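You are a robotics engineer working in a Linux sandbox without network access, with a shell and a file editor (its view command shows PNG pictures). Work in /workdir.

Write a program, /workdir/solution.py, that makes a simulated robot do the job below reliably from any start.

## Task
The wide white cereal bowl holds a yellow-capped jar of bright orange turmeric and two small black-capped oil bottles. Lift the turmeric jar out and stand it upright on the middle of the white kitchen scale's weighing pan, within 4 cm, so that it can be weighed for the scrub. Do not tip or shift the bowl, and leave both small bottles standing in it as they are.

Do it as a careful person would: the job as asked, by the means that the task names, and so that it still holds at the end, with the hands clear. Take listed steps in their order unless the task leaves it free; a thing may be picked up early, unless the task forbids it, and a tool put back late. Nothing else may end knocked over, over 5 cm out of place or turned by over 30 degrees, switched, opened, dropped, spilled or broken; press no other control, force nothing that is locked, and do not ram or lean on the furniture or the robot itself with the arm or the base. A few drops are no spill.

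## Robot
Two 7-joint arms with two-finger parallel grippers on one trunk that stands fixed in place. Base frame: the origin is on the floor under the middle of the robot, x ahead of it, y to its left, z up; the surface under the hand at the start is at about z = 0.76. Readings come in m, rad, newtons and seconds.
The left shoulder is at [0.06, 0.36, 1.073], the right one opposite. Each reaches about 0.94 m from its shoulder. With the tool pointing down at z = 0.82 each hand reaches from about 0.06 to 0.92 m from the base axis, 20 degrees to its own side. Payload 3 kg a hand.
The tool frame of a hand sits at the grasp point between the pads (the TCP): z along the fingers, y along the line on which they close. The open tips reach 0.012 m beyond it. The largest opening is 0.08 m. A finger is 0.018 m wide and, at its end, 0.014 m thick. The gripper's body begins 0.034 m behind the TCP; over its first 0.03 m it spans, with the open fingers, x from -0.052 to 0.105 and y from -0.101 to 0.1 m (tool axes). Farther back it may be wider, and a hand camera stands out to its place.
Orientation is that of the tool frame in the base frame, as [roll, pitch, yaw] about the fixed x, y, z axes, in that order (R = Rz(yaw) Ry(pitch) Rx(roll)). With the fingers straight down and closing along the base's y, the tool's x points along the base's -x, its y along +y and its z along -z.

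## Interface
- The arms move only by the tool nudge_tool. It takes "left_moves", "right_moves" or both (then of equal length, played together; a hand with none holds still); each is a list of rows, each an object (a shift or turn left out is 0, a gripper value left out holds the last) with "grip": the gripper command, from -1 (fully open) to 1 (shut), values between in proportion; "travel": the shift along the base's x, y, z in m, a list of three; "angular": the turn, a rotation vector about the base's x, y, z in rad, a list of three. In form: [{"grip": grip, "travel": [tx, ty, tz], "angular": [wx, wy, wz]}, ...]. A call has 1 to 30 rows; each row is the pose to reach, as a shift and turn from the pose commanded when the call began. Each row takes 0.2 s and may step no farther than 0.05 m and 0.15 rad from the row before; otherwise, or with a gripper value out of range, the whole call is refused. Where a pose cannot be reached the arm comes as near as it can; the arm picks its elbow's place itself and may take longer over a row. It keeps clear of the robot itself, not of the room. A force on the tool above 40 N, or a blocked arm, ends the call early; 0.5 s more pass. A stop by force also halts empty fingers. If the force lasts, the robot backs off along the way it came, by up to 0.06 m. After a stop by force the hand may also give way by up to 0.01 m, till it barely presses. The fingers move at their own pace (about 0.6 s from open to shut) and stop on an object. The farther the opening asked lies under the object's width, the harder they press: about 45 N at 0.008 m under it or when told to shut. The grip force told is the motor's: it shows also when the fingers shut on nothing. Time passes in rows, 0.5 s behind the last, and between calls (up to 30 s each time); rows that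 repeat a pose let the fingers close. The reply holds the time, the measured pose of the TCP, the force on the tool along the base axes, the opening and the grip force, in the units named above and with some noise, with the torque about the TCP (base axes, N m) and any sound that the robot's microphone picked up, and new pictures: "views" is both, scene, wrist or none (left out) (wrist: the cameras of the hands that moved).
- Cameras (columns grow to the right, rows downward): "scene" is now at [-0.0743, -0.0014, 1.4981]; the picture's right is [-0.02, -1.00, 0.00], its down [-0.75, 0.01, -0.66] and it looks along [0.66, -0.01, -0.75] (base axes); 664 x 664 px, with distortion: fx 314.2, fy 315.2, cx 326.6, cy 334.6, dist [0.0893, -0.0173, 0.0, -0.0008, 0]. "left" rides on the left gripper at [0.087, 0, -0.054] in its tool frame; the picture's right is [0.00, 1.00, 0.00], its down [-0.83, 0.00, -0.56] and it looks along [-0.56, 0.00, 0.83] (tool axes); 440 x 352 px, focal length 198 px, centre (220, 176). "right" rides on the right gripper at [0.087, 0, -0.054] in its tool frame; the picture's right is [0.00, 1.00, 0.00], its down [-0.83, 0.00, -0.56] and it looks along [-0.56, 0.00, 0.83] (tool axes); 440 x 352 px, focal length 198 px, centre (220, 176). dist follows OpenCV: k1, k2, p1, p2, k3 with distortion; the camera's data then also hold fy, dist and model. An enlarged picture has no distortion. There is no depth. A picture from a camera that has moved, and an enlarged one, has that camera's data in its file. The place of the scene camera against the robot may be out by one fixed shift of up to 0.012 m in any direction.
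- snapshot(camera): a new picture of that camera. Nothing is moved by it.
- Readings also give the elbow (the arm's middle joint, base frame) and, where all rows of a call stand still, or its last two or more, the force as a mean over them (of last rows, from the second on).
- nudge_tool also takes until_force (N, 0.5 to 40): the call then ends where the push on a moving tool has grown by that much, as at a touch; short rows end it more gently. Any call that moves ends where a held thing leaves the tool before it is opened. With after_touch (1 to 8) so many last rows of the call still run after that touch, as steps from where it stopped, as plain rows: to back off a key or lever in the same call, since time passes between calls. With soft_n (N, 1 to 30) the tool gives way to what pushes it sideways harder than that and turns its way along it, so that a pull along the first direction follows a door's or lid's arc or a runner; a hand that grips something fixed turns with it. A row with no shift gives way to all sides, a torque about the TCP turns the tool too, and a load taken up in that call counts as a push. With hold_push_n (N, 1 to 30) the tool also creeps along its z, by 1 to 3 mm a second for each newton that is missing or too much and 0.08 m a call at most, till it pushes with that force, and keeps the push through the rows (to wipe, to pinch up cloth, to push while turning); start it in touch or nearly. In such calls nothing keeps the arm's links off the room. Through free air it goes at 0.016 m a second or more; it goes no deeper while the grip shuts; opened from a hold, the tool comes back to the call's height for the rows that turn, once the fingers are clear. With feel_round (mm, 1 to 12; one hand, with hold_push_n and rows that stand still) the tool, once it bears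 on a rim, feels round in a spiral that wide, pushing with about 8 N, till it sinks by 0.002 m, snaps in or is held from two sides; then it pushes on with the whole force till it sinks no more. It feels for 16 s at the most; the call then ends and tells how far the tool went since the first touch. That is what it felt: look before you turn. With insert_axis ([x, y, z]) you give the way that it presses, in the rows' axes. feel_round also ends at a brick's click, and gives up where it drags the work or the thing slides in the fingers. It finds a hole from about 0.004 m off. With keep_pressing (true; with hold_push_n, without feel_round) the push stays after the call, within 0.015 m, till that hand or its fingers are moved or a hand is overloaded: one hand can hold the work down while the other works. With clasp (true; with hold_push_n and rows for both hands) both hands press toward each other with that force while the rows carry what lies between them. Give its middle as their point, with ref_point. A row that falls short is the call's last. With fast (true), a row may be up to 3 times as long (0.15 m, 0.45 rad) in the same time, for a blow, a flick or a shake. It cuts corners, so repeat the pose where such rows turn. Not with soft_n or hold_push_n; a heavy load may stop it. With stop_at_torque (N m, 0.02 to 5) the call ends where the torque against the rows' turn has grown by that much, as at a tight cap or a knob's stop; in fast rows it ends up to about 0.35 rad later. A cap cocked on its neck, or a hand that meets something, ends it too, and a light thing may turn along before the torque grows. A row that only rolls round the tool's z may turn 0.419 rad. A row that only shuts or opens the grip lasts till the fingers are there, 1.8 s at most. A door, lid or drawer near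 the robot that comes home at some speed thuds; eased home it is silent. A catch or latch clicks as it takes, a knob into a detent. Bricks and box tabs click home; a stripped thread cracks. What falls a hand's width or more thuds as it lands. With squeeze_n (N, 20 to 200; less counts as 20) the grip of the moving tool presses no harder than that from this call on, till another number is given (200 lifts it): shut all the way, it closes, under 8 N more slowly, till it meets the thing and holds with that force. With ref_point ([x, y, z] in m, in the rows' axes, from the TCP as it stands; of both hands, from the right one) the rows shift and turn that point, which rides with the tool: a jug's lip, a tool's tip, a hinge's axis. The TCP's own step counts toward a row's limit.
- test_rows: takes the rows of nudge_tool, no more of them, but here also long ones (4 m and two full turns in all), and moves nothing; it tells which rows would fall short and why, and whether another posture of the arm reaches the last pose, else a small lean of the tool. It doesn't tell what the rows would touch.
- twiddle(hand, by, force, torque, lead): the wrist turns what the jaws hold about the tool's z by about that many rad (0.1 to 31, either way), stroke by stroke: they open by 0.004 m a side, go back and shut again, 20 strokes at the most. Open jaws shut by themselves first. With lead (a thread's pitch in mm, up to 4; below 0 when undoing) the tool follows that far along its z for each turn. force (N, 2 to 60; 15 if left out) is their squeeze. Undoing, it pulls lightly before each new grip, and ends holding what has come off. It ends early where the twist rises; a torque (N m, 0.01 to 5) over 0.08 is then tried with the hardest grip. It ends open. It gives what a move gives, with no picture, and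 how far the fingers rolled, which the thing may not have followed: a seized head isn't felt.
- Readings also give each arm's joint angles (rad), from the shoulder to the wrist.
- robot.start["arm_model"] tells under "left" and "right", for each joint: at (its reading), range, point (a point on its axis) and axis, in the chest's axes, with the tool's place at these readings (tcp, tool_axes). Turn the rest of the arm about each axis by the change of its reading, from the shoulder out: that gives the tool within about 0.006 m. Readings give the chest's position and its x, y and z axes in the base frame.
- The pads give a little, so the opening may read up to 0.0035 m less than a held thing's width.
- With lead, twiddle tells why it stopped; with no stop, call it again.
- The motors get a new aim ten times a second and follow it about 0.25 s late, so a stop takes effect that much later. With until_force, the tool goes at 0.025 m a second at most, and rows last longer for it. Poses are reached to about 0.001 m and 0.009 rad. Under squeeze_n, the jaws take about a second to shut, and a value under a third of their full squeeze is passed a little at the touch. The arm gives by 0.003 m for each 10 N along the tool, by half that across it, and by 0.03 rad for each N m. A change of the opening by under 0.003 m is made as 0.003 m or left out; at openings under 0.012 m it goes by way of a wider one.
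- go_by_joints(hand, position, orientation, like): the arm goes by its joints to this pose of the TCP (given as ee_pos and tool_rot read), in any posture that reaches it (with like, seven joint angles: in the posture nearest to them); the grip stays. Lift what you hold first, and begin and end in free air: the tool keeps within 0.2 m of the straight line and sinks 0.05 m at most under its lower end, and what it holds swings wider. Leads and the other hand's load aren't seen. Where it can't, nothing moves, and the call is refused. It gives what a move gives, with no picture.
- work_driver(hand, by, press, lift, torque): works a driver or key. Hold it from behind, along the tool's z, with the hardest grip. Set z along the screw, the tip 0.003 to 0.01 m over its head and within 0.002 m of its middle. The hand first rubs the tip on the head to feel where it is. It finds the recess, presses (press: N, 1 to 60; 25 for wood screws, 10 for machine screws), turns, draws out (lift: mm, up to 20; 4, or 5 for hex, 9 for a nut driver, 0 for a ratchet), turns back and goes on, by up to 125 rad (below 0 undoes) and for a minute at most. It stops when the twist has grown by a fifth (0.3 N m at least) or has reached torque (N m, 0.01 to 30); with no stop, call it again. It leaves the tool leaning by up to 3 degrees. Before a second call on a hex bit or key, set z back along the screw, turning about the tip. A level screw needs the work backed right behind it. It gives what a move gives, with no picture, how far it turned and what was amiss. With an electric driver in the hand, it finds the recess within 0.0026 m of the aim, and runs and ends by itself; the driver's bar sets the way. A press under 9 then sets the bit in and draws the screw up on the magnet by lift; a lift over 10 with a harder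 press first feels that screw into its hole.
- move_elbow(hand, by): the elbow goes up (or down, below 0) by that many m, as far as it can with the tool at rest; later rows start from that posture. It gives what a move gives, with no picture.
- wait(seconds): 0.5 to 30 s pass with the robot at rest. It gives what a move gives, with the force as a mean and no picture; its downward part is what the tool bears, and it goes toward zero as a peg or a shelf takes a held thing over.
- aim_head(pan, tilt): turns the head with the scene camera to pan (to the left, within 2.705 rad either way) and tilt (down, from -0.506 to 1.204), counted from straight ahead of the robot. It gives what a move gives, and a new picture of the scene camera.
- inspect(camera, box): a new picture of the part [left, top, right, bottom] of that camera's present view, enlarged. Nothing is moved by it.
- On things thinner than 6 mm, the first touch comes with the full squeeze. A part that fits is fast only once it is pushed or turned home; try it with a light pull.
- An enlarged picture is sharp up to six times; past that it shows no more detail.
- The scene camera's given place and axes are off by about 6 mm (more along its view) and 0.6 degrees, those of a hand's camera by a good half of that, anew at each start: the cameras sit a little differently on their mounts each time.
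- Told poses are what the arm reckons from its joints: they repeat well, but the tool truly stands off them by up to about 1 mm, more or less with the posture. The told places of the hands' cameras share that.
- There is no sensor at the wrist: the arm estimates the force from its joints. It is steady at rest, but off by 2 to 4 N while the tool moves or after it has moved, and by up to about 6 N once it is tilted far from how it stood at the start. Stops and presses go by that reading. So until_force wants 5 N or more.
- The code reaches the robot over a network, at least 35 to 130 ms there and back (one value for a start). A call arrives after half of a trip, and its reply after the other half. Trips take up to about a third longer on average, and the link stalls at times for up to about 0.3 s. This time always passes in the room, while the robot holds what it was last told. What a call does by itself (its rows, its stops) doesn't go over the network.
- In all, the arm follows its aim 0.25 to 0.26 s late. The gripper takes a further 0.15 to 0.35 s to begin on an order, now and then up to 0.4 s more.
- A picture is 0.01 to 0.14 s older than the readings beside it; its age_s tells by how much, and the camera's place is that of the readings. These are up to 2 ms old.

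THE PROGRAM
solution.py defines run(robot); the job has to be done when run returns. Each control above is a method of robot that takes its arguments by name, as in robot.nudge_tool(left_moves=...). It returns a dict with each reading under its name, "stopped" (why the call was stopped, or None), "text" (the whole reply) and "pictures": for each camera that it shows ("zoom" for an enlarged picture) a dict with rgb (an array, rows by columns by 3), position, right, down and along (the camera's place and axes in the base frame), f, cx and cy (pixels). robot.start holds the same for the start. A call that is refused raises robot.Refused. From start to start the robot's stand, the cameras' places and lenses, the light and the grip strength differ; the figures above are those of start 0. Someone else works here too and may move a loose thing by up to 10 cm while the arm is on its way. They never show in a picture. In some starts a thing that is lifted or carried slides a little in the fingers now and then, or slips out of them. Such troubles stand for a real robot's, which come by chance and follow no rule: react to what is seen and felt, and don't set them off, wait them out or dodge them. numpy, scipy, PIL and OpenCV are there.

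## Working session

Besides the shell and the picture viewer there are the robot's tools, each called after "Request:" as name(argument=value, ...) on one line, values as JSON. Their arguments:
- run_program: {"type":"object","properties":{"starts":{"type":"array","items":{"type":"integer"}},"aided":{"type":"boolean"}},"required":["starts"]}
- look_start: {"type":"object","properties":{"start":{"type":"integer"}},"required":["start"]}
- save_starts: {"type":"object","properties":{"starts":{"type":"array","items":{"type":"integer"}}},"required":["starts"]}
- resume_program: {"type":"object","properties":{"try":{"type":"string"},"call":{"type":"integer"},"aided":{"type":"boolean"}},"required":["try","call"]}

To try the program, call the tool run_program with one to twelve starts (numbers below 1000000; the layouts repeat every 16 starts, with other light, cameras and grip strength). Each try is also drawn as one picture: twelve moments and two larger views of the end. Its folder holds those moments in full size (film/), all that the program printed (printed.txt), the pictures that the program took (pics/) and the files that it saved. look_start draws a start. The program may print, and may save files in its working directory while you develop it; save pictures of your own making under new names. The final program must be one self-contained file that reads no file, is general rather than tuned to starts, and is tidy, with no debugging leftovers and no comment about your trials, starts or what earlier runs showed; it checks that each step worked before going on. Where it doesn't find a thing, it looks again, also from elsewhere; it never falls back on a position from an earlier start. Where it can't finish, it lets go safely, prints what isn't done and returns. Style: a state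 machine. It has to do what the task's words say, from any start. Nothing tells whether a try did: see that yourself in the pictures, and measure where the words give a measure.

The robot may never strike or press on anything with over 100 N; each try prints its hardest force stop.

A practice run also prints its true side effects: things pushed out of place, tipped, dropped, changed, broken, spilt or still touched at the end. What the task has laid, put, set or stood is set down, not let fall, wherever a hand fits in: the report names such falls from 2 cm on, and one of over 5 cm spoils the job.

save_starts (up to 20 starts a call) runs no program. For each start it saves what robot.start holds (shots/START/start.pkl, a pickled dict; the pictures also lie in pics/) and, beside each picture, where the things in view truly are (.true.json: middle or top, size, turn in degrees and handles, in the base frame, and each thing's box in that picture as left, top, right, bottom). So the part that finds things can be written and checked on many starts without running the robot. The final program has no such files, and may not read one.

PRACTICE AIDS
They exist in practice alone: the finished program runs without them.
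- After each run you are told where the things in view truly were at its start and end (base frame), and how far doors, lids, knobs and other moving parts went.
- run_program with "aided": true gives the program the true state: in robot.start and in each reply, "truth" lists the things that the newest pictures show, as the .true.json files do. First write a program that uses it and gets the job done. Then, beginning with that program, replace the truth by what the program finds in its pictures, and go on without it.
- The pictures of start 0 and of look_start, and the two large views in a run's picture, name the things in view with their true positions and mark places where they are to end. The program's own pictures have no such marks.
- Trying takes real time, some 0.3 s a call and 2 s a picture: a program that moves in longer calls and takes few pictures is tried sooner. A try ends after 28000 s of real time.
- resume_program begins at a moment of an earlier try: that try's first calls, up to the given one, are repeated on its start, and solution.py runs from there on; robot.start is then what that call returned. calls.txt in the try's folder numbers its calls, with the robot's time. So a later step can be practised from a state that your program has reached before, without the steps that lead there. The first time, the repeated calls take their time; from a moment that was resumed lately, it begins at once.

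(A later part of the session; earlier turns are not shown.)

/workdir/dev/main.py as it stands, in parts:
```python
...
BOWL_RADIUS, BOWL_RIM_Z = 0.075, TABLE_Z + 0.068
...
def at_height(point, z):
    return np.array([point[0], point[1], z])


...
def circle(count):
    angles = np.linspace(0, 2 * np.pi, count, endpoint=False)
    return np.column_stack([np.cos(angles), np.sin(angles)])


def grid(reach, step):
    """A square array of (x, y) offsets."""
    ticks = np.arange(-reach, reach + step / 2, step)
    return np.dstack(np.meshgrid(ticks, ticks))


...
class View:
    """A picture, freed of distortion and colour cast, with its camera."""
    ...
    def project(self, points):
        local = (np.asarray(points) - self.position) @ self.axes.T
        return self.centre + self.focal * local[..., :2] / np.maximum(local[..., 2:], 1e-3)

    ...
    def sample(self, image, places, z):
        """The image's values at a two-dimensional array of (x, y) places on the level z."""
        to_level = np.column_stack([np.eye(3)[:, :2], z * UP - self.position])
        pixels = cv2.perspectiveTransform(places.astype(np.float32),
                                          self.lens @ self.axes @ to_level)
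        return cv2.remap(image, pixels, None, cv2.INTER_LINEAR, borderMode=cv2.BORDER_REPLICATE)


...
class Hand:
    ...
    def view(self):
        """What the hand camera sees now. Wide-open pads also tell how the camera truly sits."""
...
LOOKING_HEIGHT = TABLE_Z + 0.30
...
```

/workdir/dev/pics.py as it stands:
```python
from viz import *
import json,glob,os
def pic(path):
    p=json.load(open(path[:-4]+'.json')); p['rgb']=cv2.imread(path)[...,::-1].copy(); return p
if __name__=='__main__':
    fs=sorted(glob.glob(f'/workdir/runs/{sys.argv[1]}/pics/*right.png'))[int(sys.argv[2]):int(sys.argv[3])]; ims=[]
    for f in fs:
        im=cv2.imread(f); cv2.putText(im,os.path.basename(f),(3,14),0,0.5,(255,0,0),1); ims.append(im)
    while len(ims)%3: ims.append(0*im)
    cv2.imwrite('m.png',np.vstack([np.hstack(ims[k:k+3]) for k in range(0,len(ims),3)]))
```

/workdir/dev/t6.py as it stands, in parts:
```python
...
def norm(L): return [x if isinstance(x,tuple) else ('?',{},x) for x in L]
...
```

Request:
run_program(starts=[100,1073,1143,1081,1192,1099,1009,1040,1119,1018,1017,1024])

```text
start 100: the program ran to its end; ended at 41 s after 25 calls; force stops 0; side effects: none; picture: runs/037_start100/film.png
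truly, at the start (base frame, m): turmeric jar middle [0.48, 0.133, 0.82], turned -90.0 degrees; kitchen scale pan top [0.693, -0.125, 0.778], turned -90.0 degrees; cereal bowl middle [0.48, 0.15, 0.794], turned -90.0 degrees; lavender oil bottle middle [0.489, 0.168, 0.809], turned -87.0 degrees; tea tree oil bottle middle [0.458, 0.162, 0.812], turned -95.0 degrees; lid middle [0.481, 0.136, 0.864], turned -90.0 degrees; lid middle [0.489, 0.168, 0.843], turned -87.0 degrees; lid middle [0.458, 0.163, 0.846], turned -95.0 degrees; kitchen scale tare button middle [0.589, -0.18, 0.779], slid to -0.0 (shut 0.0, open 0.002); kitchen scale middle [0.675, -0.125, 0.769], turned -90.0 degrees; mixing spatula middle [0.67, 0.175, 0.762], turned -12.0 degrees; large measuring spoon middle [0.715, 0.308, 0.769], turned 20.0 degrees; quilted glass jar middle [0.711, 0.401, 0.811], turned -90.0 degrees; medium measuring spoon middle [0.709, 0.1, 0.766], turned 7.0 degrees; small measuring spoon middle [0.691, 0.051, 0.765], turned -2.0 degrees; honey bottle middle [0.716, 0.491, 0.788], turned -66.0 degrees
truly, at the end (base frame, m): turmeric jar middle [0.694, -0.126, 0.828], turned -97.0 degrees; kitchen scale pan top [0.693, -0.125, 0.778], turned -90.0 degrees; cereal bowl middle [0.48, 0.15, 0.794], turned -90.0 degrees; lavender oil bottle middle [0.49, 0.167, 0.808], turned -86.0 degrees; tea tree oil bottle middle [0.461, 0.156, 0.808], turned -93.0 degrees; lid middle [0.46, 0.156, 0.843], turned -93.0 degrees; lid middle [0.489, 0.166, 0.843], turned -86.0 degrees; mixing spatula middle [0.67, 0.175, 0.762], turned -12.0 degrees; medium measuring spoon middle [0.709, 0.1, 0.766], turned 7.0 degrees; vanilla extract bottle middle [0.66, 0.695, 0.811], turned -78.0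 degrees; small measuring spoon middle [0.691, 0.051, 0.765], turned -2.0 degrees; large measuring spoon middle [0.715, 0.308, 0.769], turned 20.0 degrees; quilted glass jar middle [0.711, 0.401, 0.811], turned -90.0 degrees; metal screw band middle [0.685, 0.598, 0.768], turned -60.0 degrees; honey bottle middle [0.716, 0.491, 0.788], turned -66.0 degrees; flat metal lid middle [0.685, 0.598, 0.761], turned -76.0 degrees
truly, parts that move: kitchen scale tare button slides from 0 (shut) to 2 (open) mm: -0 at the start, -0 to -0 on the way, -0 at the end
Done: the turmeric jar stands on the middle of the scale's pan.

start 1073: the program ran to its end; ended at 61 s after 39 calls; force stops 0; side effects: none; picture: runs/037_start1073/film.png
truly, at the start (base frame, m): turmeric jar middle [0.48, 0.133, 0.82], turned -90.0 degrees; kitchen scale pan top [0.693, -0.125, 0.778], turned -90.0 degrees; cereal bowl middle [0.48, 0.15, 0.794], turned -90.0 degrees; lavender oil bottle middle [0.489, 0.168, 0.809], turned -87.0 degrees; tea tree oil bottle middle [0.458, 0.162, 0.812], turned -95.0 degrees; lid middle [0.481, 0.136, 0.864], turned -90.0 degrees; lid middle [0.458, 0.163, 0.846], turned -95.0 degrees; lid middle [0.489, 0.168, 0.843], turned -87.0 degrees; kitchen scale tare button middle [0.589, -0.18, 0.779], slid to -0.0 (shut 0.0, open 0.002); mixing spatula middle [0.67, 0.175, 0.762], turned -12.0 degrees; kitchen scale middle [0.675, -0.125, 0.769], turned -90.0 degrees; medium measuring spoon middle [0.709, 0.1, 0.766], turned 7.0 degrees; small measuring spoon middle [0.691, 0.051, 0.765], turned -2.0 degrees; large measuring spoon middle [0.715, 0.308, 0.769], turned 20.0 degrees; quilted glass jar middle [0.711, 0.401, 0.811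], turned -90.0 degrees; honey bottle middle [0.716, 0.491, 0.788], turned -66.0 degrees
truly, at the end (base frame, m): turmeric jar middle [0.692, -0.131, 0.828], turned -91.0 degrees; kitchen scale pan top [0.693, -0.125, 0.778], turned -90.0 degrees; cereal bowl middle [0.48, 0.15, 0.794], turned -90.0 degrees; lavender oil bottle middle [0.491, 0.166, 0.808], turned -83.0 degrees; tea tree oil bottle middle [0.461, 0.157, 0.808], turned -101.0 degrees; lid middle [0.461, 0.157, 0.843], turned -101.0 degrees; lid middle [0.491, 0.165, 0.843], turned -83.0 degrees; mixing spatula middle [0.67, 0.175, 0.762], turned -12.0 degrees; medium measuring spoon middle [0.709, 0.1, 0.766], turned 7.0 degrees; vanilla extract bottle middle [0.66, 0.695, 0.811], turned -78.0 degrees; small measuring spoon middle [0.691, 0.051, 0.765], turned -2.0 degrees; large measuring spoon middle [0.715, 0.308, 0.769], turned 20.0 degrees; quilted glass jar middle [0.711, 0.401, 0.811], turned -90.0 degrees; metal screw band middle [0.685, 0.598, 0.768], turned -60.0 degrees; honey bottle middle [0.716, 0.491, 0.788], turned -66.0 degrees; flat metal lid middle [0.685, 0.598, 0.761], turned -76.0 degrees
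truly, parts that move: kitchen scale tare button slides from 0 (shut) to 2 (open) mm: -0 at the start, -0 to -0 on the way, -0 at the end
Done: the turmeric jar stands on the middle of the scale's pan.

start 1143: the program ran to its end; ended at 58 s after 41 calls; force stops 0; side effects: none; picture: runs/037_start1143/film.png
truly, at the start (base frame, m): turmeric jar middle [0.48, 0.133, 0.82], turned -90.0 degrees; kitchen scale pan top [0.693, -0.125, 0.778], turned -90.0 degrees; cereal bowl middle [0.48, 0.15, 0.794], turned -90.0 degrees; lavender oil bottle middle [0.489, 0.168, 0.809], turned -87.0 degrees; tea tree oil bottle middle [0.458, 0.162, 0.812], turned -95.0 degrees; lid middle [0.481, 0.136, 0.864], turned -90.0 degrees; lid middle [0.489, 0.168, 0.843], turned -87.0 degrees; lid middle [0.458, 0.163, 0.846], turned -95.0 degrees; kitchen scale tare button middle [0.589, -0.18, 0.779], slid to -0.0 (shut 0.0, open 0.002); quilted glass jar middle [0.711, 0.401, 0.811], turned -90.0 degrees; large measuring spoon middle [0.715, 0.308, 0.769], turned 20.0 degrees; mixing spatula middle [0.67, 0.175, 0.762], turned -12.0 degrees; kitchen scale middle [0.675, -0.125, 0.769], turned -90.0 degrees; medium measuring spoon middle [0.709, 0.1, 0.766], turned 7.0 degrees; honey bottle middle [0.716, 0.491, 0.788], turned -66.0 degrees; small measuring spoon middle [0.691, 0.051, 0.765], turned -2.0 degrees
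truly, at the end (base frame, m): turmeric jar middle [0.695, -0.128, 0.828], turned -102.0 degrees; kitchen scale pan top [0.693, -0.125, 0.778], turned -90.0 degrees; cereal bowl middle [0.48, 0.15, 0.794], turned -90.0 degrees; lavender oil bottle middle [0.492, 0.166, 0.809], turned -84.0 degrees; tea tree oil bottle middle [0.461, 0.158, 0.808], turned -96.0 degrees; lid middle [0.462, 0.156, 0.843], turned -96.0 degrees; lid middle [0.492, 0.164, 0.843], turned -84.0 degrees; vanilla cap middle [0.66, 0.695, 0.858], turned -78.0 degrees; mixing spatula middle [0.67, 0.175, 0.762], turned -12.0 degrees; medium measuring spoon middle [0.709, 0.1, 0.766], turned 7.0 degrees; vanilla extract bottle middle [0.66, 0.695, 0.811], turned -78.0 degrees; small measuring spoon middle [0.691, 0.051, 0.765], turned -2.0 degrees; large measuring spoon middle [0.715, 0.308, 0.769], turned 20.0 degrees; quilted glass jar middle [0.711, 0.401, 0.811], turned -90.0 degrees; metal screw band middle [0.685, 0.598, 0.768], turned -60.0 degrees; honey bottle middle [0.716, 0.491, 0.788], turned -66.0 degrees
truly, parts that move: kitchen scale tare button slides from 0 (shut) to 2 (open) mm: -0 at the start, -0 to -0 on the way, -0 at the end
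Done: the turmeric jar stands on the middle of the scale's pan.

start 1081: the program ran to its end; ended at 39 s after 25 calls; force stops 0; side effects: none; picture: runs/037_start1081/film.png
truly, at the start (base frame, m): turmeric jar middle [0.53, 0.084, 0.82], turned -90.0 degrees; kitchen scale pan top [0.743, -0.175, 0.778], turned -90.0 degrees; cereal bowl middle [0.53, 0.1, 0.794], turned -90.0 degrees; lavender oil bottle middle [0.539, 0.119, 0.809], turned -87.0 degrees; tea tree oil bottle middle [0.508, 0.113, 0.812], turned -95.0 degrees; lid middle [0.531, 0.086, 0.864], turned -90.0 degrees; lid middle [0.539, 0.118, 0.843], turned -87.0 degrees; lid middle [0.508, 0.113, 0.846], turned -95.0 degrees; kitchen scale tare button middle [0.639, -0.23, 0.779], slid to -0.0 (shut 0.0, open 0.002); mixing spatula middle [0.72, 0.125, 0.762], turned -12.0 degrees; quilted glass jar middle [0.761, 0.351, 0.811], turned -90.0 degrees; kitchen scale middle [0.725, -0.175, 0.769], turned -90.0 degrees; large measuring spoon middle [0.765, 0.258, 0.769], turned 20.0 degrees; medium measuring spoon middle [0.759, 0.05, 0.766], turned 7.0 degrees; honey bottle middle [0.766, 0.441, 0.788], turned -66.0 degrees; small measuring spoon middle [0.741, 0.001, 0.765], turned -2.0 degrees
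truly, at the end (base frame, m): turmeric jar middle [0.746, -0.18, 0.828], turned -102.0 degrees; kitchen scale pan top [0.743, -0.175, 0.778], turned -90.0 degrees; cereal bowl middle [0.53, 0.1, 0.794], turned -90.0 degrees; lavender oil bottle middle [0.539, 0.117, 0.808], turned -86.0 degrees; tea tree oil bottle middle [0.51, 0.106, 0.809], turned -95.0 degrees; lid middle [0.511, 0.103, 0.843], turned -95.0 degrees; lid middle [0.539, 0.116, 0.843], turned -86.0 degrees; mixing spatula middle [0.72, 0.125, 0.762], turned -12.0 degrees; vanilla cap middle [0.71, 0.645, 0.858], turned -78.0 degrees; medium measuring spoon middle [0.759, 0.05, 0.766], turned 7.0 degrees; large measuring spoon middle [0.765, 0.258, 0.769], turned 20.0 degrees; quilted glass jar middle [0.761, 0.351, 0.811], turned -90.0 degrees; small measuring spoon middle [0.741, 0.001, 0.765], turned -2.0 degrees; vanilla extract bottle middle [0.71, 0.645, 0.811], turned -78.0 degrees
truly, parts that move: kitchen scale tare button slides from 0 (shut) to 2 (open) mm: -0 at the start, -0 to -0 on the way, -0 at the end
Done: the turmeric jar stands on the middle of the scale's pan.

start 1192: the program ran to its end; ended at 39 s after 25 calls; force stops 0; side effects: none; picture: runs/037_start1192/film.png
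truly, at the start (base frame, m): turmeric jar middle [0.53, 0.133, 0.82], turned -90.0 degrees; kitchen scale pan top [0.743, -0.125, 0.778], turned -90.0 degrees; cereal bowl middle [0.53, 0.15, 0.794], turned -90.0 degrees; lavender oil bottle middle [0.539, 0.168, 0.809], turned -87.0 degrees; tea tree oil bottle middle [0.508, 0.162, 0.812], turned -95.0 degrees; lid middle [0.508, 0.163, 0.846], turned -95.0 degrees; lid middle [0.531, 0.136, 0.864], turned -90.0 degrees; lid middle [0.539, 0.168, 0.843], turned -87.0 degrees; kitchen scale tare button middle [0.639, -0.18, 0.779], slid to -0.0 (shut 0.0, open 0.002); kitchen scale middle [0.725, -0.125, 0.769], turned -90.0 degrees; mixing spatula middle [0.72, 0.175, 0.762], turned -12.0 degrees; quilted glass jar middle [0.761, 0.401, 0.811], turned -90.0 degrees; large measuring spoon middle [0.765, 0.308, 0.769], turned 20.0 degrees; medium measuring spoon middle [0.759, 0.1, 0.766], turned 7.0 degrees; small measuring spoon middle [0.741, 0.051, 0.765], turned -2.0 degrees; honey bottle middle [0.766, 0.491, 0.788], turned -66.0 degrees
truly, at the end (base frame, m): turmeric jar middle [0.744, -0.127, 0.828], turned -101.0 degrees; kitchen scale pan top [0.743, -0.125, 0.778], turned -90.0 degrees; cereal bowl middle [0.53, 0.15, 0.794], turned -90.0 degrees; lavender oil bottle middle [0.54, 0.167, 0.808], turned -86.0 degrees; tea tree oil bottle middle [0.51, 0.156, 0.809], turned -94.0 degrees; lid middle [0.51, 0.154, 0.843], turned -94.0 degrees; lid middle [0.539, 0.166, 0.843], turned -86.0 degrees; mixing spatula middle [0.72, 0.175, 0.762], turned -12.0 degrees; medium measuring spoon middle [0.759, 0.1, 0.766], turned 7.0 degrees; small measuring spoon middle [0.741, 0.051, 0.765], turned -2.0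 degrees; large measuring spoon middle [0.765, 0.308, 0.769], turned 20.0 degrees; quilted glass jar middle [0.761, 0.401, 0.811], turned -90.0 degrees; vanilla extract bottle middle [0.71, 0.695, 0.811], turned -78.0 degrees
truly, parts that move: kitchen scale tare button slides from 0 (shut) to 2 (open) mm: -0 at the start, -0 to -0 on the way, -0 at the end
Done: the turmeric jar stands on the middle of the scale's pan.

start 1099: the program ran to its end; ended at 58 s after 39 calls; force stops 0; side effects: none; picture: runs/037_start1099/film.png
truly, at the start (base frame, m): turmeric jar middle [0.53, 0.133, 0.82], turned -90.0 degrees; kitchen scale pan top [0.743, -0.125, 0.778], turned -90.0 degrees; cereal bowl middle [0.53, 0.15, 0.794], turned -90.0 degrees; lavender oil bottle middle [0.539, 0.168, 0.809], turned -87.0 degrees; tea tree oil bottle middle [0.508, 0.162, 0.812], turned -95.0 degrees; lid middle [0.508, 0.163, 0.846], turned -95.0 degrees; lid middle [0.531, 0.136, 0.864], turned -90.0 degrees; lid middle [0.539, 0.168, 0.843], turned -87.0 degrees; kitchen scale tare button middle [0.639, -0.18, 0.779], slid to -0.0 (shut 0.0, open 0.002); mixing spatula middle [0.72, 0.175, 0.762], turned -12.0 degrees; kitchen scale middle [0.725, -0.125, 0.769], turned -90.0 degrees; quilted glass jar middle [0.761, 0.401, 0.811], turned -90.0 degrees; large measuring spoon middle [0.765, 0.308, 0.769], turned 20.0 degrees; medium measuring spoon middle [0.759, 0.1, 0.766], turned 7.0 degrees; small measuring spoon middle [0.741, 0.051, 0.765], turned -2.0 degrees; honey bottle middle [0.766, 0.491, 0.788], turned -66.0 degrees
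truly, at the end (base frame, m): turmeric jar middle [0.744, -0.13, 0.828], turned -104.0 degrees; kitchen scale pan top [0.743, -0.125, 0.778], turned -90.0 degrees; cereal bowl middle [0.53, 0.15, 0.794], turned -90.0 degrees; lavender oil bottle middle [0.54, 0.167, 0.808], turned -86.0 degrees; tea tree oil bottle middle [0.511, 0.156, 0.808], turned -96.0 degrees; lid middle [0.511, 0.155, 0.843], turned -96.0 degrees; lid middle [0.539, 0.166, 0.843], turned -86.0 degrees; mixing spatula middle [0.72, 0.175, 0.762], turned -12.0 degrees; vanilla cap middle [0.71, 0.695, 0.858], turned -78.0 degrees; medium measuring spoon middle [0.759, 0.1, 0.766], turned 7.0 degrees; small measuring spoon middle [0.741, 0.051, 0.765], turned -2.0 degrees; large measuring spoon middle [0.765, 0.308, 0.769], turned 20.0 degrees; quilted glass jar middle [0.761, 0.401, 0.811], turned -90.0 degrees; vanilla extract bottle middle [0.71, 0.695, 0.811], turned -78.0 degrees
truly, parts that move: kitchen scale tare button slides from 0 (shut) to 2 (open) mm: -0 at the start, -0 to -0 on the way, -0 at the end
Done: the turmeric jar stands on the middle of the scale's pan.

start 1009: the program ran to its end; ended at 39 s after 25 calls; force stops 0; side effects: none; picture: runs/037_start1009/film.png
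truly, at the start (base frame, m): turmeric jar middle [0.48, 0.133, 0.82], turned -90.0 degrees; kitchen scale pan top [0.693, -0.125, 0.778], turned -90.0 degrees; cereal bowl middle [0.48, 0.15, 0.794], turned -90.0 degrees; lavender oil bottle middle [0.489, 0.168, 0.809], turned -87.0 degrees; tea tree oil bottle middle [0.458, 0.162, 0.812], turned -95.0 degrees; lid middle [0.481, 0.136, 0.864], turned -90.0 degrees; lid middle [0.489, 0.168, 0.843], turned -87.0 degrees; lid middle [0.458, 0.163, 0.846], turned -95.0 degrees; mixing spatula middle [0.67, 0.175, 0.762], turned -12.0 degrees; kitchen scale tare button middle [0.589, -0.18, 0.779], slid to -0.0 (shut 0.0, open 0.002); large measuring spoon middle [0.715, 0.308, 0.769], turned 20.0 degrees; kitchen scale middle [0.675, -0.125, 0.769], turned -90.0 degrees; medium measuring spoon middle [0.709, 0.1, 0.766], turned 7.0 degrees; quilted glass jar middle [0.711, 0.401, 0.811], turned -90.0 degrees; small measuring spoon middle [0.691, 0.051, 0.765], turned -2.0 degrees; honey bottle middle [0.716, 0.491, 0.788], turned -66.0 degrees
truly, at the end (base frame, m): turmeric jar middle [0.694, -0.128, 0.828], turned -101.0 degrees; kitchen scale pan top [0.693, -0.125, 0.778], turned -90.0 degrees; cereal bowl middle [0.48, 0.15, 0.794], turned -90.0 degrees; lavender oil bottle middle [0.49, 0.167, 0.808], turned -86.0 degrees; tea tree oil bottle middle [0.46, 0.156, 0.809], turned -96.0 degrees; lid middle [0.461, 0.153, 0.843], turned -96.0 degrees; lid middle [0.489, 0.166, 0.843], turned -86.0 degrees; mixing spatula middle [0.67, 0.175, 0.762], turned -12.0 degrees; medium measuring spoon middle [0.709, 0.1, 0.766], turned 7.0 degrees; vanilla extract bottle middle [0.66, 0.695, 0.811], turned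 -78.0 degrees; small measuring spoon middle [0.691, 0.051, 0.765], turned -2.0 degrees; large measuring spoon middle [0.715, 0.308, 0.769], turned 20.0 degrees; quilted glass jar middle [0.711, 0.401, 0.811], turned -90.0 degrees; metal screw band middle [0.685, 0.598, 0.768], turned -60.0 degrees; honey bottle middle [0.716, 0.491, 0.788], turned -66.0 degrees; flat metal lid middle [0.685, 0.598, 0.761], turned -76.0 degrees
truly, parts that move: kitchen scale tare button slides from 0 (shut) to 2 (open) mm: -0 at the start, -0 to -0 on the way, -0 at the end
Done: the turmeric jar stands on the middle of the scale's pan.

start 1040: the program ran to its end; ended at 41 s after 25 calls; force stops 0; side effects: none; picture: runs/037_start1040/film.png
truly, at the start (base frame, m): turmeric jar middle [0.53, 0.083, 0.82], turned -90.0 degrees; kitchen scale pan top [0.743, -0.175, 0.778], turned -90.0 degrees; cereal bowl middle [0.53, 0.1, 0.794], turned -90.0 degrees; lavender oil bottle middle [0.539, 0.118, 0.809], turned -87.0 degrees; tea tree oil bottle middle [0.508, 0.112, 0.812], turned -95.0 degrees; lid middle [0.531, 0.086, 0.864], turned -90.0 degrees; lid middle [0.539, 0.118, 0.843], turned -87.0 degrees; lid middle [0.508, 0.113, 0.846], turned -95.0 degrees; kitchen scale tare button middle [0.639, -0.23, 0.779], slid to -0.0 (shut 0.0, open 0.002); mixing spatula middle [0.72, 0.125, 0.762], turned -12.0 degrees; kitchen scale middle [0.725, -0.175, 0.769], turned -90.0 degrees; medium measuring spoon middle [0.759, 0.05, 0.766], turned 7.0 degrees; small measuring spoon middle [0.741, 0.001, 0.765], turned -2.0 degrees; large measuring spoon middle [0.765, 0.258, 0.769], turned 20.0 degrees; quilted glass jar middle [0.761, 0.351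, 0.811], turned -90.0 degrees
truly, at the end (base frame, m): turmeric jar middle [0.745, -0.177, 0.828], turned -102.0 degrees; kitchen scale pan top [0.743, -0.175, 0.778], turned -90.0 degrees; cereal bowl middle [0.53, 0.1, 0.794], turned -90.0 degrees; lavender oil bottle middle [0.539, 0.117, 0.808], turned -86.0 degrees; tea tree oil bottle middle [0.51, 0.105, 0.809], turned -95.0 degrees; lid middle [0.51, 0.103, 0.843], turned -95.0 degrees; lid middle [0.539, 0.116, 0.843], turned -86.0 degrees; mixing spatula middle [0.72, 0.125, 0.762], turned -12.0 degrees; vanilla cap middle [0.71, 0.645, 0.858], turned -78.0 degrees; medium measuring spoon middle [0.759, 0.05, 0.766], turned 7.0 degrees; large measuring spoon middle [0.765, 0.258, 0.769], turned 20.0 degrees; quilted glass jar middle [0.761, 0.351, 0.811], turned -90.0 degrees; small measuring spoon middle [0.741, 0.001, 0.765], turned -2.0 degrees; vanilla extract bottle middle [0.71, 0.645, 0.811], turned -78.0 degrees
truly, parts that move: kitchen scale tare button slides from 0 (shut) to 2 (open) mm: -0 at the start, -0 to -0 on the way, -0 at the end
Done: the turmeric jar stands on the middle of the scale's pan.

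start 1119: the program ran to its end; ended at 39 s after 25 calls; force stops 0; side effects: none; picture: runs/037_start1119/film.png
truly, at the start (base frame, m): turmeric jar middle [0.53, 0.133, 0.82], turned -90.0 degrees; kitchen scale pan top [0.743, -0.125, 0.778], turned -90.0 degrees; cereal bowl middle [0.53, 0.15, 0.794], turned -90.0 degrees; lavender oil bottle middle [0.539, 0.168, 0.809], turned -87.0 degrees; tea tree oil bottle middle [0.508, 0.162, 0.812], turned -95.0 degrees; lid middle [0.508, 0.163, 0.846], turned -95.0 degrees; lid middle [0.531, 0.136, 0.864], turned -90.0 degrees; lid middle [0.539, 0.168, 0.843], turned -87.0 degrees; kitchen scale tare button middle [0.639, -0.18, 0.779], slid to -0.0 (shut 0.0, open 0.002); kitchen scale middle [0.725, -0.125, 0.769], turned -90.0 degrees; mixing spatula middle [0.72, 0.175, 0.762], turned -12.0 degrees; quilted glass jar middle [0.761, 0.401, 0.811], turned -90.0 degrees; large measuring spoon middle [0.765, 0.308, 0.769], turned 20.0 degrees; small measuring spoon middle [0.741, 0.051, 0.765], turned -2.0 degrees; medium measuring spoon middle [0.759, 0.1, 0.766], turned 7.0 degrees; honey bottle middle [0.766, 0.491, 0.788], turned -66.0 degrees
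truly, at the end (base frame, m): turmeric jar middle [0.745, -0.127, 0.828], turned -94.0 degrees; kitchen scale pan top [0.743, -0.125, 0.778], turned -90.0 degrees; cereal bowl middle [0.53, 0.15, 0.794], turned -90.0 degrees; lavender oil bottle middle [0.54, 0.167, 0.808], turned -86.0 degrees; tea tree oil bottle middle [0.51, 0.156, 0.809], turned -95.0 degrees; lid middle [0.511, 0.153, 0.843], turned -95.0 degrees; lid middle [0.539, 0.166, 0.843], turned -86.0 degrees; mixing spatula middle [0.72, 0.175, 0.762], turned -12.0 degrees; medium measuring spoon middle [0.759, 0.1, 0.766], turned 7.0 degrees; small measuring spoon middle [0.741, 0.051, 0.765], turned -2.0 degrees; large measuring spoon middle [0.765, 0.308, 0.769], turned 20.0 degrees; quilted glass jar middle [0.761, 0.401, 0.811], turned -90.0 degrees; vanilla extract bottle middle [0.71, 0.695, 0.811], turned -78.0 degrees
truly, parts that move: kitchen scale tare button slides from 0 (shut) to 2 (open) mm: -0 at the start, -0 to -0 on the way, -0 at the end
Done: the turmeric jar stands on the middle of the scale's pan.

start 1018: the program ran to its end; ended at 47 s after 33 calls; force stops 0; side effects: none; picture: runs/037_start1018/film.png
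truly, at the start (base frame, m): turmeric jar middle [0.48, 0.133, 0.82], turned -90.0 degrees; kitchen scale pan top [0.693, -0.125, 0.778], turned -90.0 degrees; cereal bowl middle [0.48, 0.15, 0.794], turned -90.0 degrees; lavender oil bottle middle [0.489, 0.168, 0.809], turned -87.0 degrees; tea tree oil bottle middle [0.458, 0.162, 0.812], turned -95.0 degrees; lid middle [0.481, 0.136, 0.864], turned -90.0 degrees; lid middle [0.458, 0.163, 0.846], turned -95.0 degrees; lid middle [0.489, 0.168, 0.843], turned -87.0 degrees; kitchen scale tare button middle [0.589, -0.18, 0.779], slid to -0.0 (shut 0.0, open 0.002); mixing spatula middle [0.67, 0.175, 0.762], turned -12.0 degrees; kitchen scale middle [0.675, -0.125, 0.769], turned -90.0 degrees; quilted glass jar middle [0.711, 0.401, 0.811], turned -90.0 degrees; large measuring spoon middle [0.715, 0.308, 0.769], turned 20.0 degrees; medium measuring spoon middle [0.709, 0.1, 0.766], turned 7.0 degrees; small measuring spoon middle [0.691, 0.051, 0.765], turned -2.0 degrees; honey bottle middle [0.716, 0.491, 0.788], turned -66.0 degrees
truly, at the end (base frame, m): turmeric jar middle [0.694, -0.131, 0.828], turned -103.0 degrees; kitchen scale pan top [0.693, -0.125, 0.778], turned -90.0 degrees; cereal bowl middle [0.48, 0.15, 0.794], turned -90.0 degrees; lavender oil bottle middle [0.489, 0.167, 0.808], turned -86.0 degrees; tea tree oil bottle middle [0.46, 0.155, 0.809], turned -94.0 degrees; lid middle [0.461, 0.153, 0.843], turned -94.0 degrees; lid middle [0.694, -0.131, 0.872], turned -103.0 degrees; lid middle [0.489, 0.166, 0.843], turned -86.0 degrees; kitchen scale tare button middle [0.589, -0.18, 0.779], slid to -0.0 (shut 0.0, open 0.002); vanilla cap middle [0.66, 0.695, 0.858], turned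 -78.0 degrees; kitchen scale middle [0.675, -0.125, 0.769], turned -90.0 degrees; small measuring spoon middle [0.691, 0.051, 0.765], turned -2.0 degrees; vanilla extract bottle middle [0.66, 0.695, 0.811], turned -78.0 degrees; metal screw band middle [0.685, 0.598, 0.768], turned -60.0 degrees; honey bottle middle [0.716, 0.491, 0.788], turned -66.0 degrees; medium measuring spoon middle [0.709, 0.1, 0.766], turned 7.0 degrees
truly, parts that move: kitchen scale tare button slides from 0 (shut) to 2 (open) mm: -0 at the start, -0 to -0 on the way, -0 at the end
Not done: the bowl was not seen standing on the table

start 1017: the program ran to its end; ended at 40 s after 25 calls; force stops 0; side effects: none; picture: runs/037_start1017/film.png
truly, at the start (base frame, m): turmeric jar middle [0.53, 0.083, 0.82], turned -90.0 degrees; kitchen scale pan top [0.743, -0.175, 0.778], turned -90.0 degrees; cereal bowl middle [0.53, 0.1, 0.794], turned -90.0 degrees; lavender oil bottle middle [0.539, 0.118, 0.809], turned -87.0 degrees; tea tree oil bottle middle [0.508, 0.112, 0.812], turned -95.0 degrees; kitchen scale tare button middle [0.639, -0.23, 0.779], slid to -0.0 (shut 0.0, open 0.002); lid middle [0.539, 0.118, 0.843], turned -87.0 degrees; lid middle [0.531, 0.086, 0.864], turned -90.0 degrees; lid middle [0.508, 0.113, 0.846], turned -95.0 degrees; quilted glass jar middle [0.761, 0.351, 0.811], turned -90.0 degrees; kitchen scale middle [0.725, -0.175, 0.769], turned -90.0 degrees; large measuring spoon middle [0.765, 0.258, 0.769], turned 20.0 degrees; mixing spatula middle [0.72, 0.125, 0.762], turned -12.0 degrees; honey bottle middle [0.766, 0.441, 0.788], turned -66.0 degrees; medium measuring spoon middle [0.759, 0.05, 0.766], turned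 7.0 degrees; honey cap middle [0.843, 0.475, 0.788], turned -66.0 degrees
truly, at the end (base frame, m): turmeric jar middle [0.744, -0.178, 0.828], turned -106.0 degrees; kitchen scale pan top [0.743, -0.175, 0.778], turned -90.0 degrees; cereal bowl middle [0.53, 0.1, 0.794], turned -90.0 degrees; lavender oil bottle middle [0.54, 0.117, 0.808], turned -86.0 degrees; tea tree oil bottle middle [0.511, 0.105, 0.808], turned -92.0 degrees; lid middle [0.511, 0.105, 0.842], turned -92.0 degrees; lid middle [0.539, 0.116, 0.843], turned -86.0 degrees; mixing spatula middle [0.72, 0.125, 0.762], turned -12.0 degrees; vanilla cap middle [0.71, 0.645, 0.858], turned -78.0 degrees; medium measuring spoon middle [0.759, 0.05, 0.766], turned 7.0 degrees; large measuring spoon middle [0.765, 0.258, 0.769], turned 20.0 degrees; quilted glass jar middle [0.761, 0.351, 0.811], turned -90.0 degrees; small measuring spoon middle [0.741, 0.001, 0.765], turned -2.0 degrees; vanilla extract bottle middle [0.71, 0.645, 0.811], turned -78.0 degrees
truly, parts that move: kitchen scale tare button slides from 0 (shut) to 2 (open) mm: -0 at the start, -0 to -0 on the way, -0 at the end
Done: the turmeric jar stands on the middle of the scale's pan.

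start 1024: the program ran to its end; ended at 41 s after 25 calls; force stops 0; side effects: none; picture: runs/037_start1024/film.png
truly, at the start (base frame, m): turmeric jar middle [0.53, 0.084, 0.82], turned -90.0 degrees; kitchen scale pan top [0.743, -0.175, 0.778], turned -90.0 degrees; cereal bowl middle [0.53, 0.1, 0.794], turned -90.0 degrees; lavender oil bottle middle [0.539, 0.119, 0.809], turned -87.0 degrees; tea tree oil bottle middle [0.508, 0.113, 0.812], turned -95.0 degrees; lid middle [0.531, 0.086, 0.864], turned -90.0 degrees; lid middle [0.539, 0.118, 0.843], turned -87.0 degrees; lid middle [0.508, 0.113, 0.846], turned -95.0 degrees; kitchen scale tare button middle [0.639, -0.23, 0.779], slid to -0.0 (shut 0.0, open 0.002); kitchen scale middle [0.725, -0.175, 0.769], turned -90.0 degrees; mixing spatula middle [0.72, 0.125, 0.762], turned -12.0 degrees; medium measuring spoon middle [0.759, 0.05, 0.766], turned 7.0 degrees; large measuring spoon middle [0.765, 0.258, 0.769], turned 20.0 degrees; quilted glass jar middle [0.761, 0.351, 0.811], turned -90.0 degrees; small measuring spoon middle [0.741, 0.001, 0.765], turned -2.0 degrees; honey bottle middle [0.766, 0.441, 0.788], turned -66.0 degrees
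truly, at the end (base frame, m): turmeric jar middle [0.744, -0.177, 0.828], turned -101.0 degrees; kitchen scale pan top [0.743, -0.175, 0.778], turned -90.0 degrees; cereal bowl middle [0.53, 0.1, 0.794], turned -90.0 degrees; lavender oil bottle middle [0.54, 0.117, 0.809], turned -86.0 degrees; tea tree oil bottle middle [0.511, 0.106, 0.809], turned -101.0 degrees; lid middle [0.511, 0.104, 0.843], turned -101.0 degrees; lid middle [0.54, 0.115, 0.843], turned -86.0 degrees; mixing spatula middle [0.72, 0.125, 0.762], turned -12.0 degrees; vanilla cap middle [0.71, 0.645, 0.858], turned -78.0 degrees; medium measuring spoon middle [0.759, 0.05, 0.766], turned 7.0 degrees; large measuring spoon middle [0.765, 0.258, 0.769], turned 20.0 degrees; quilted glass jar middle [0.761, 0.351, 0.811], turned -90.0 degrees; small measuring spoon middle [0.741, 0.001, 0.765], turned -2.0 degrees; vanilla extract bottle middle [0.71, 0.645, 0.811], turned -78.0 degrees
truly, parts that move: kitchen scale tare button slides from 0 (shut) to 2 (open) mm: -0 at the start, -0 to -0 on the way, -0 at the end
Done: the turmeric jar stands on the middle of the scale's pan.
```

```bash
cd /workdir/dev && python pics.py 037_start1018 0 9; cut -c1-170 ../runs/037_start1143/calls.txt | sed -n 1,42p; ls ../runs | tail -30 | tr '\n' ' '
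```

```text
1 3.0 s nudge_tool
2 3.0 s snapshot
3 3.5 s snapshot
4 3.6 s snapshot
5 8.0 s nudge_tool
6 8.0 s snapshot
7 9.5 s nudge_tool
8 11.7 s nudge_tool
9 11.7 s snapshot
10 14.9 s nudge_tool
11 15.0 s snapshot
12 16.7 s nudge_tool
13 18.6 s nudge_tool
14 18.7 s snapshot
15 19.8 s nudge_tool
16 22.2 s nudge_tool
17 23.7 s nudge_tool
18 24.9 s nudge_tool
19 26.9 s nudge_tool
20 27.0 s snapshot
21 28.4 s nudge_tool
22 30.6 s nudge_tool
23 30.6 s snapshot
24 34.0 s nudge_tool
25 34.0 s snapshot
26 35.7 s nudge_tool
27 37.0 s nudge_tool
28 37.1 s snapshot
29 41.4 s nudge_tool
30 41.4 s snapshot
31 42.5 s nudge_tool
32 45.9 s nudge_tool
33 46.0 s snapshot
34 48.9 s nudge_tool
35 50.5 s nudge_tool
36 51.6 s nudge_tool
37 53.1 s nudge_tool
38 53.2 s snapshot
39 56.4 s nudge_tool
40 56.5 s snapshot
41 57.7 s nudge_tool
024_start68 024_start69 024_start70 024_start71 024_start72 024_start73 025_start100 025_start101 025_start102 025_start103 025_start104 025_start105 025_start106 025_start107 025_start108 025_start109 025_start110 025_start111 037_start100 037_start1009 037_start1017 037_start1018 037_start1024 037_start1040 037_start1073 037_start1081 037_start1099 037_start1119 037_start1143 037_start1192 
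```

View /workdir/dev/m.png

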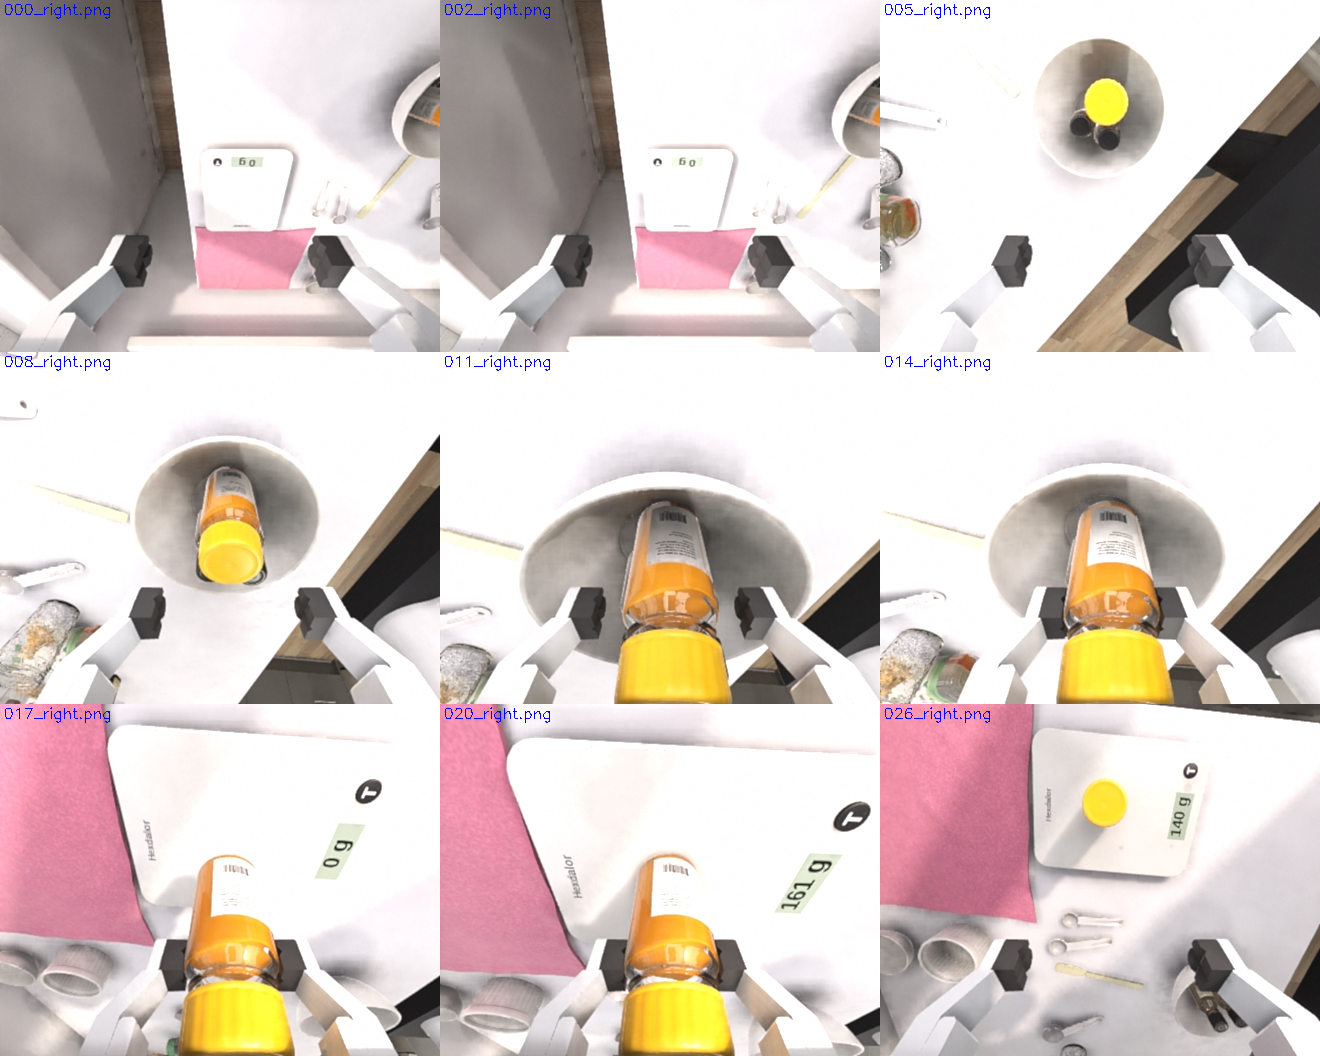

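```bash
cd /workdir/dev && cat t9.py; ls ../runs/037_start1018/pics ../runs/037_start1018; cat ../runs/037_start1018/pics/005_right.json
```

```text
from viz import *
import glob,os
def bowl_views(run):
    L=load(run); out=[]
    for i,(n,kw,r) in enumerate(L):
        if n=='snapshot' and kw['camera']=='right':
            b=[t for t in r.get('truth',[]) if t['name']=='cereal bowl']
            p=r['pictures']['right']
            if b and abs(p['position'][2]-LOOKING_HEIGHT)<0.02 and apart(np.array(p['position']),np.array(b[0]["centre"]))<0.075: out.append(i)
    return L,out
if __name__=='__main__':
    ims=[]
    for run in sys.argv[1:]:
        L,idx=bowl_views(run); i=idx[-1]; v=view_at(L,i)
        c=np.array(true_thing(L,i,'cereal bowl')['centre']); bowl=find_bowl(v,c)
        im=cv2.resize(np.asarray(v.picture['rgb'],np.uint8)[...,::-1].copy(),None,fx=2,fy=2,interpolation=cv2.INTER_CUBIC)
        for t in find_bottles(v,bowl):
            cv2.circle(im,tuple(((v.project(t)+.5)*2).astype(int)),2,(0,0,255),-1)
        p=(v.project(bowl)+.5)*2
        im=cv2.getRectSubPix(im,(320,320),(float(p[0]),float(p[1])))
        cv2.putText(im,run+' %d %d'%tuple(true_thing(L,i,n)['tilt'] for n in('lavender oil bottle','tea tree oil bottle')),(3,14),0,0.5,(255,0,0),1)
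        ims.append(im)
    while len(ims)%4: ims.append(0*im)
    cv2.imwrite('m.png',np.vstack([np.hstack(ims[k:k+4]) for k in range(0,len(ims),4)]))
../runs/037_start1018:
calls.txt
film
film.png
pics
printed.txt
solution.py

../runs/037_start1018/pics:
000_left.json
000_left.png
000_right.json
000_right.png
000_scene.json
000_scene.png
002_right.json
002_right.png
005_right.json
005_right.png
008_right.json
008_right.png
011_right.json
011_right.png
014_right.json
014_right.png
017_right.json
017_right.png
020_right.json
020_right.png
026_right.json
026_right.png
029_right.json
029_right.png
031_right.json
031_right.png
033_right.json
033_right.png
036_right.json
036_right.png
038_right.json
038_right.png
{"position": [0.4806, 0.1372, 1.0599], "right": [-0.8236, -0.5671, 0.0033], "down": [-0.5354, 0.7794, 0.3256], "along": [-0.1873, 0.2664, -0.9455], "f": 198.1, "cx": 220.0, "cy": 176.0, "age_s": 0.03}
```

```bash
cd /workdir/dev && cat > t13.py <<'E'
# bowl rim scores on all top views
from pics import *
from multiprocessing import Pool
cv2.setNumThreads(1)
B=np.array([(0.53,0.10),(0.48,0.15),(0.53,0.15)])
def variants(view,around):
    places=around[:2]+grid(0.14,0.002).reshape(-1,2); C={}
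    def ring(d):
        if d not in C: C[d]=view.sample(view.log_brightness,places[:,None]+(BOWL_RADIUS+d/1000)*circle(32),BOWL_RIM_Z)
        return C[d]
    V={'now':np.clip(ring(-1)-ring(-9),-0.1,0.15).mean(1),
       '-1,-13':np.clip(ring(-1)-ring(-13),-0.1,0.15).mean(1),
       '-1,-9,.08':np.clip(ring(-1)-ring(-9),-0.08,0.08).mean(1)*.15/.08,
       '-1,-7,.06':np.clip(ring(-1)-ring(-7),-0.06,0.06).mean(1)*.15/.06,
       'max2':np.clip(np.maximum(ring(-1),ring(2))-ring(-9),-0.1,0.15).mean(1),
       'max2,.1':np.clip(np.maximum(ring(-1),ring(2))-ring(-9),-0.1,0.1).mean(1)*1.5,
       'mean2':np.clip((ring(-1)+ring(2))/2-ring(-9),-0.1,0.15).mean(1),
       }
    return places,V
def one(f):
    p=pic(f)
    if abs(p['position'][2]-LOOKING_HEIGHT)>0.01 or p['along'][2]>-0.93: return None
    v=View(p); places,V=variants(v,v.position)
    d=np.linalg.norm(B-v.position[:2],axis=1); out={}
    for k,s in V.items():
        D=np.linalg.norm(places[:,None]-B,axis=2).min(1)
        if d.min()<0.04:
            near=np.linalg.norm(places-v.position[:2],axis=1)<0.045; b=places[near][s[near].argmax()]
            out[k]=(s[near].max(),s[np.linalg.norm(places-b,axis=1)>0.03].max(),1000*np.linalg.norm(B-b,axis=1).min())
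        else: out[k]=(np.nan,s[D>0.06].max(),np.nan)
    return f[14:],out
if __name__=='__main__':
    fs=[f for f in sorted(glob.glob('/workdir/runs/0*/pics/*right.png')) if int(f[14:17])>=22]
    R=[r for r in Pool(2).map(one,fs) if r]; print(len(R))
    for k in R[0][1]:
        A=np.array([r[1][k] for r in R]); o=np.argsort(A[:,0])[:4]
        print(k,'true',np.nanpercentile(A[:,0],[0,2,10,50]),'false',np.percentile(A[:,1],[50,95,100]),'mm',np.nanpercentile(A[:,2],[50,95,100]).round(1),[(R[i][0][4:-10].replace('/pics',''),round(A[i,0],3)) for i in o])
E
time python t13.py 2>&1 | sed 's/np.float64//g'
```

```text
173
now true [0.072 0.077 0.12  0.135] false [0.067 0.076 0.1  ] mm [ 3.8 11.7 18.3] [('start62/006', (0.072)), ('start72/043', (0.072)), ('start1018/029', (0.077)), ('start1018/031', (0.088))]
-1,-13 true [0.095 0.107 0.134 0.144] false [0.077 0.092 0.123] mm [ 4.8 10.5 23. ] [('start62/006', (0.095)), ('start72/043', (0.096)), ('start1018/029', (0.107)), ('start1018/031', (0.112))]
-1,-9,.08 true [0.09  0.108 0.141 0.149] false [0.079 0.095 0.107] mm [ 4.4  9.7 18.3] [('start62/006', (0.09)), ('start72/043', (0.101)), ('start1018/029', (0.108)), ('start1018/031', (0.12))]
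-1,-7,.06 true [0.083 0.098 0.125 0.148] false [0.079 0.096 0.11 ] mm [ 3.5  9.5 18. ] [('start62/006', (0.083)), ('start72/043', (0.096)), ('start1018/029', (0.098)), ('start1018/031', (0.101))]
max2 true [0.079 0.085 0.128 0.141] false [0.076 0.088 0.108] mm [ 5.6  9.6 18.3] [('start1018/029', (0.079)), ('start62/006', (0.081)), ('start72/043', (0.085)), ('start1018/031', (0.092))]
max2,.1 true [0.094 0.106 0.141 0.149] false [0.085 0.103 0.117] mm [ 5.7 10.8 18.3] [('start62/006', (0.094)), ('start1018/029', (0.101)), ('start72/043', (0.105)), ('start1018/031', (0.116))]
mean2 true [0.076 0.079 0.111 0.132] false [0.071 0.08  0.105] mm [ 6.  11.1 18.3] [('start62/006', (0.076)), ('start1018/029', (0.077)), ('start72/043', (0.079)), ('start1018/031', (0.09))]
real	0m11.990s
user	0m21.135s
sys	0m1.271s
```

```bash
cd /workdir/dev && cat > t14.py <<'E'
from t13 import *
fs=[f for f in sorted(glob.glob('/workdir/runs/0*/pics/*right.png')) if int(f[14:17])>=22]
R=[r for r in map(one,fs) if r]
A=np.array([r[1]['now'] for r in R]); ims=[]
for i in [*np.argsort(A[:,0])[:8],*np.argsort(-A[:,1])[:4]]:
    f='/workdir/runs/'+R[i][0]; v=View(pic(f)); im=cv2.imread(f); places,V=variants(v,v.position); b=at_height(places[V['now'].argmax()],BOWL_RIM_Z)
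    for q in v.project(b+np.column_stack([BOWL_RADIUS*circle(24),np.zeros(24)])): cv2.circle(im,tuple(np.round(q).astype(int)),1,(0,0,255),-1)
    cv2.putText(im,R[i][0][:-10]+' %.3f %.3f'%tuple(A[i,:2]),(3,340),0,0.55,(255,0,255),2); ims.append(im)
cv2.imwrite('m.png',np.vstack([np.hstack(ims[k:k+4]) for k in range(0,12,4)]))
E
python t14.py
```

```text
(no output)
```

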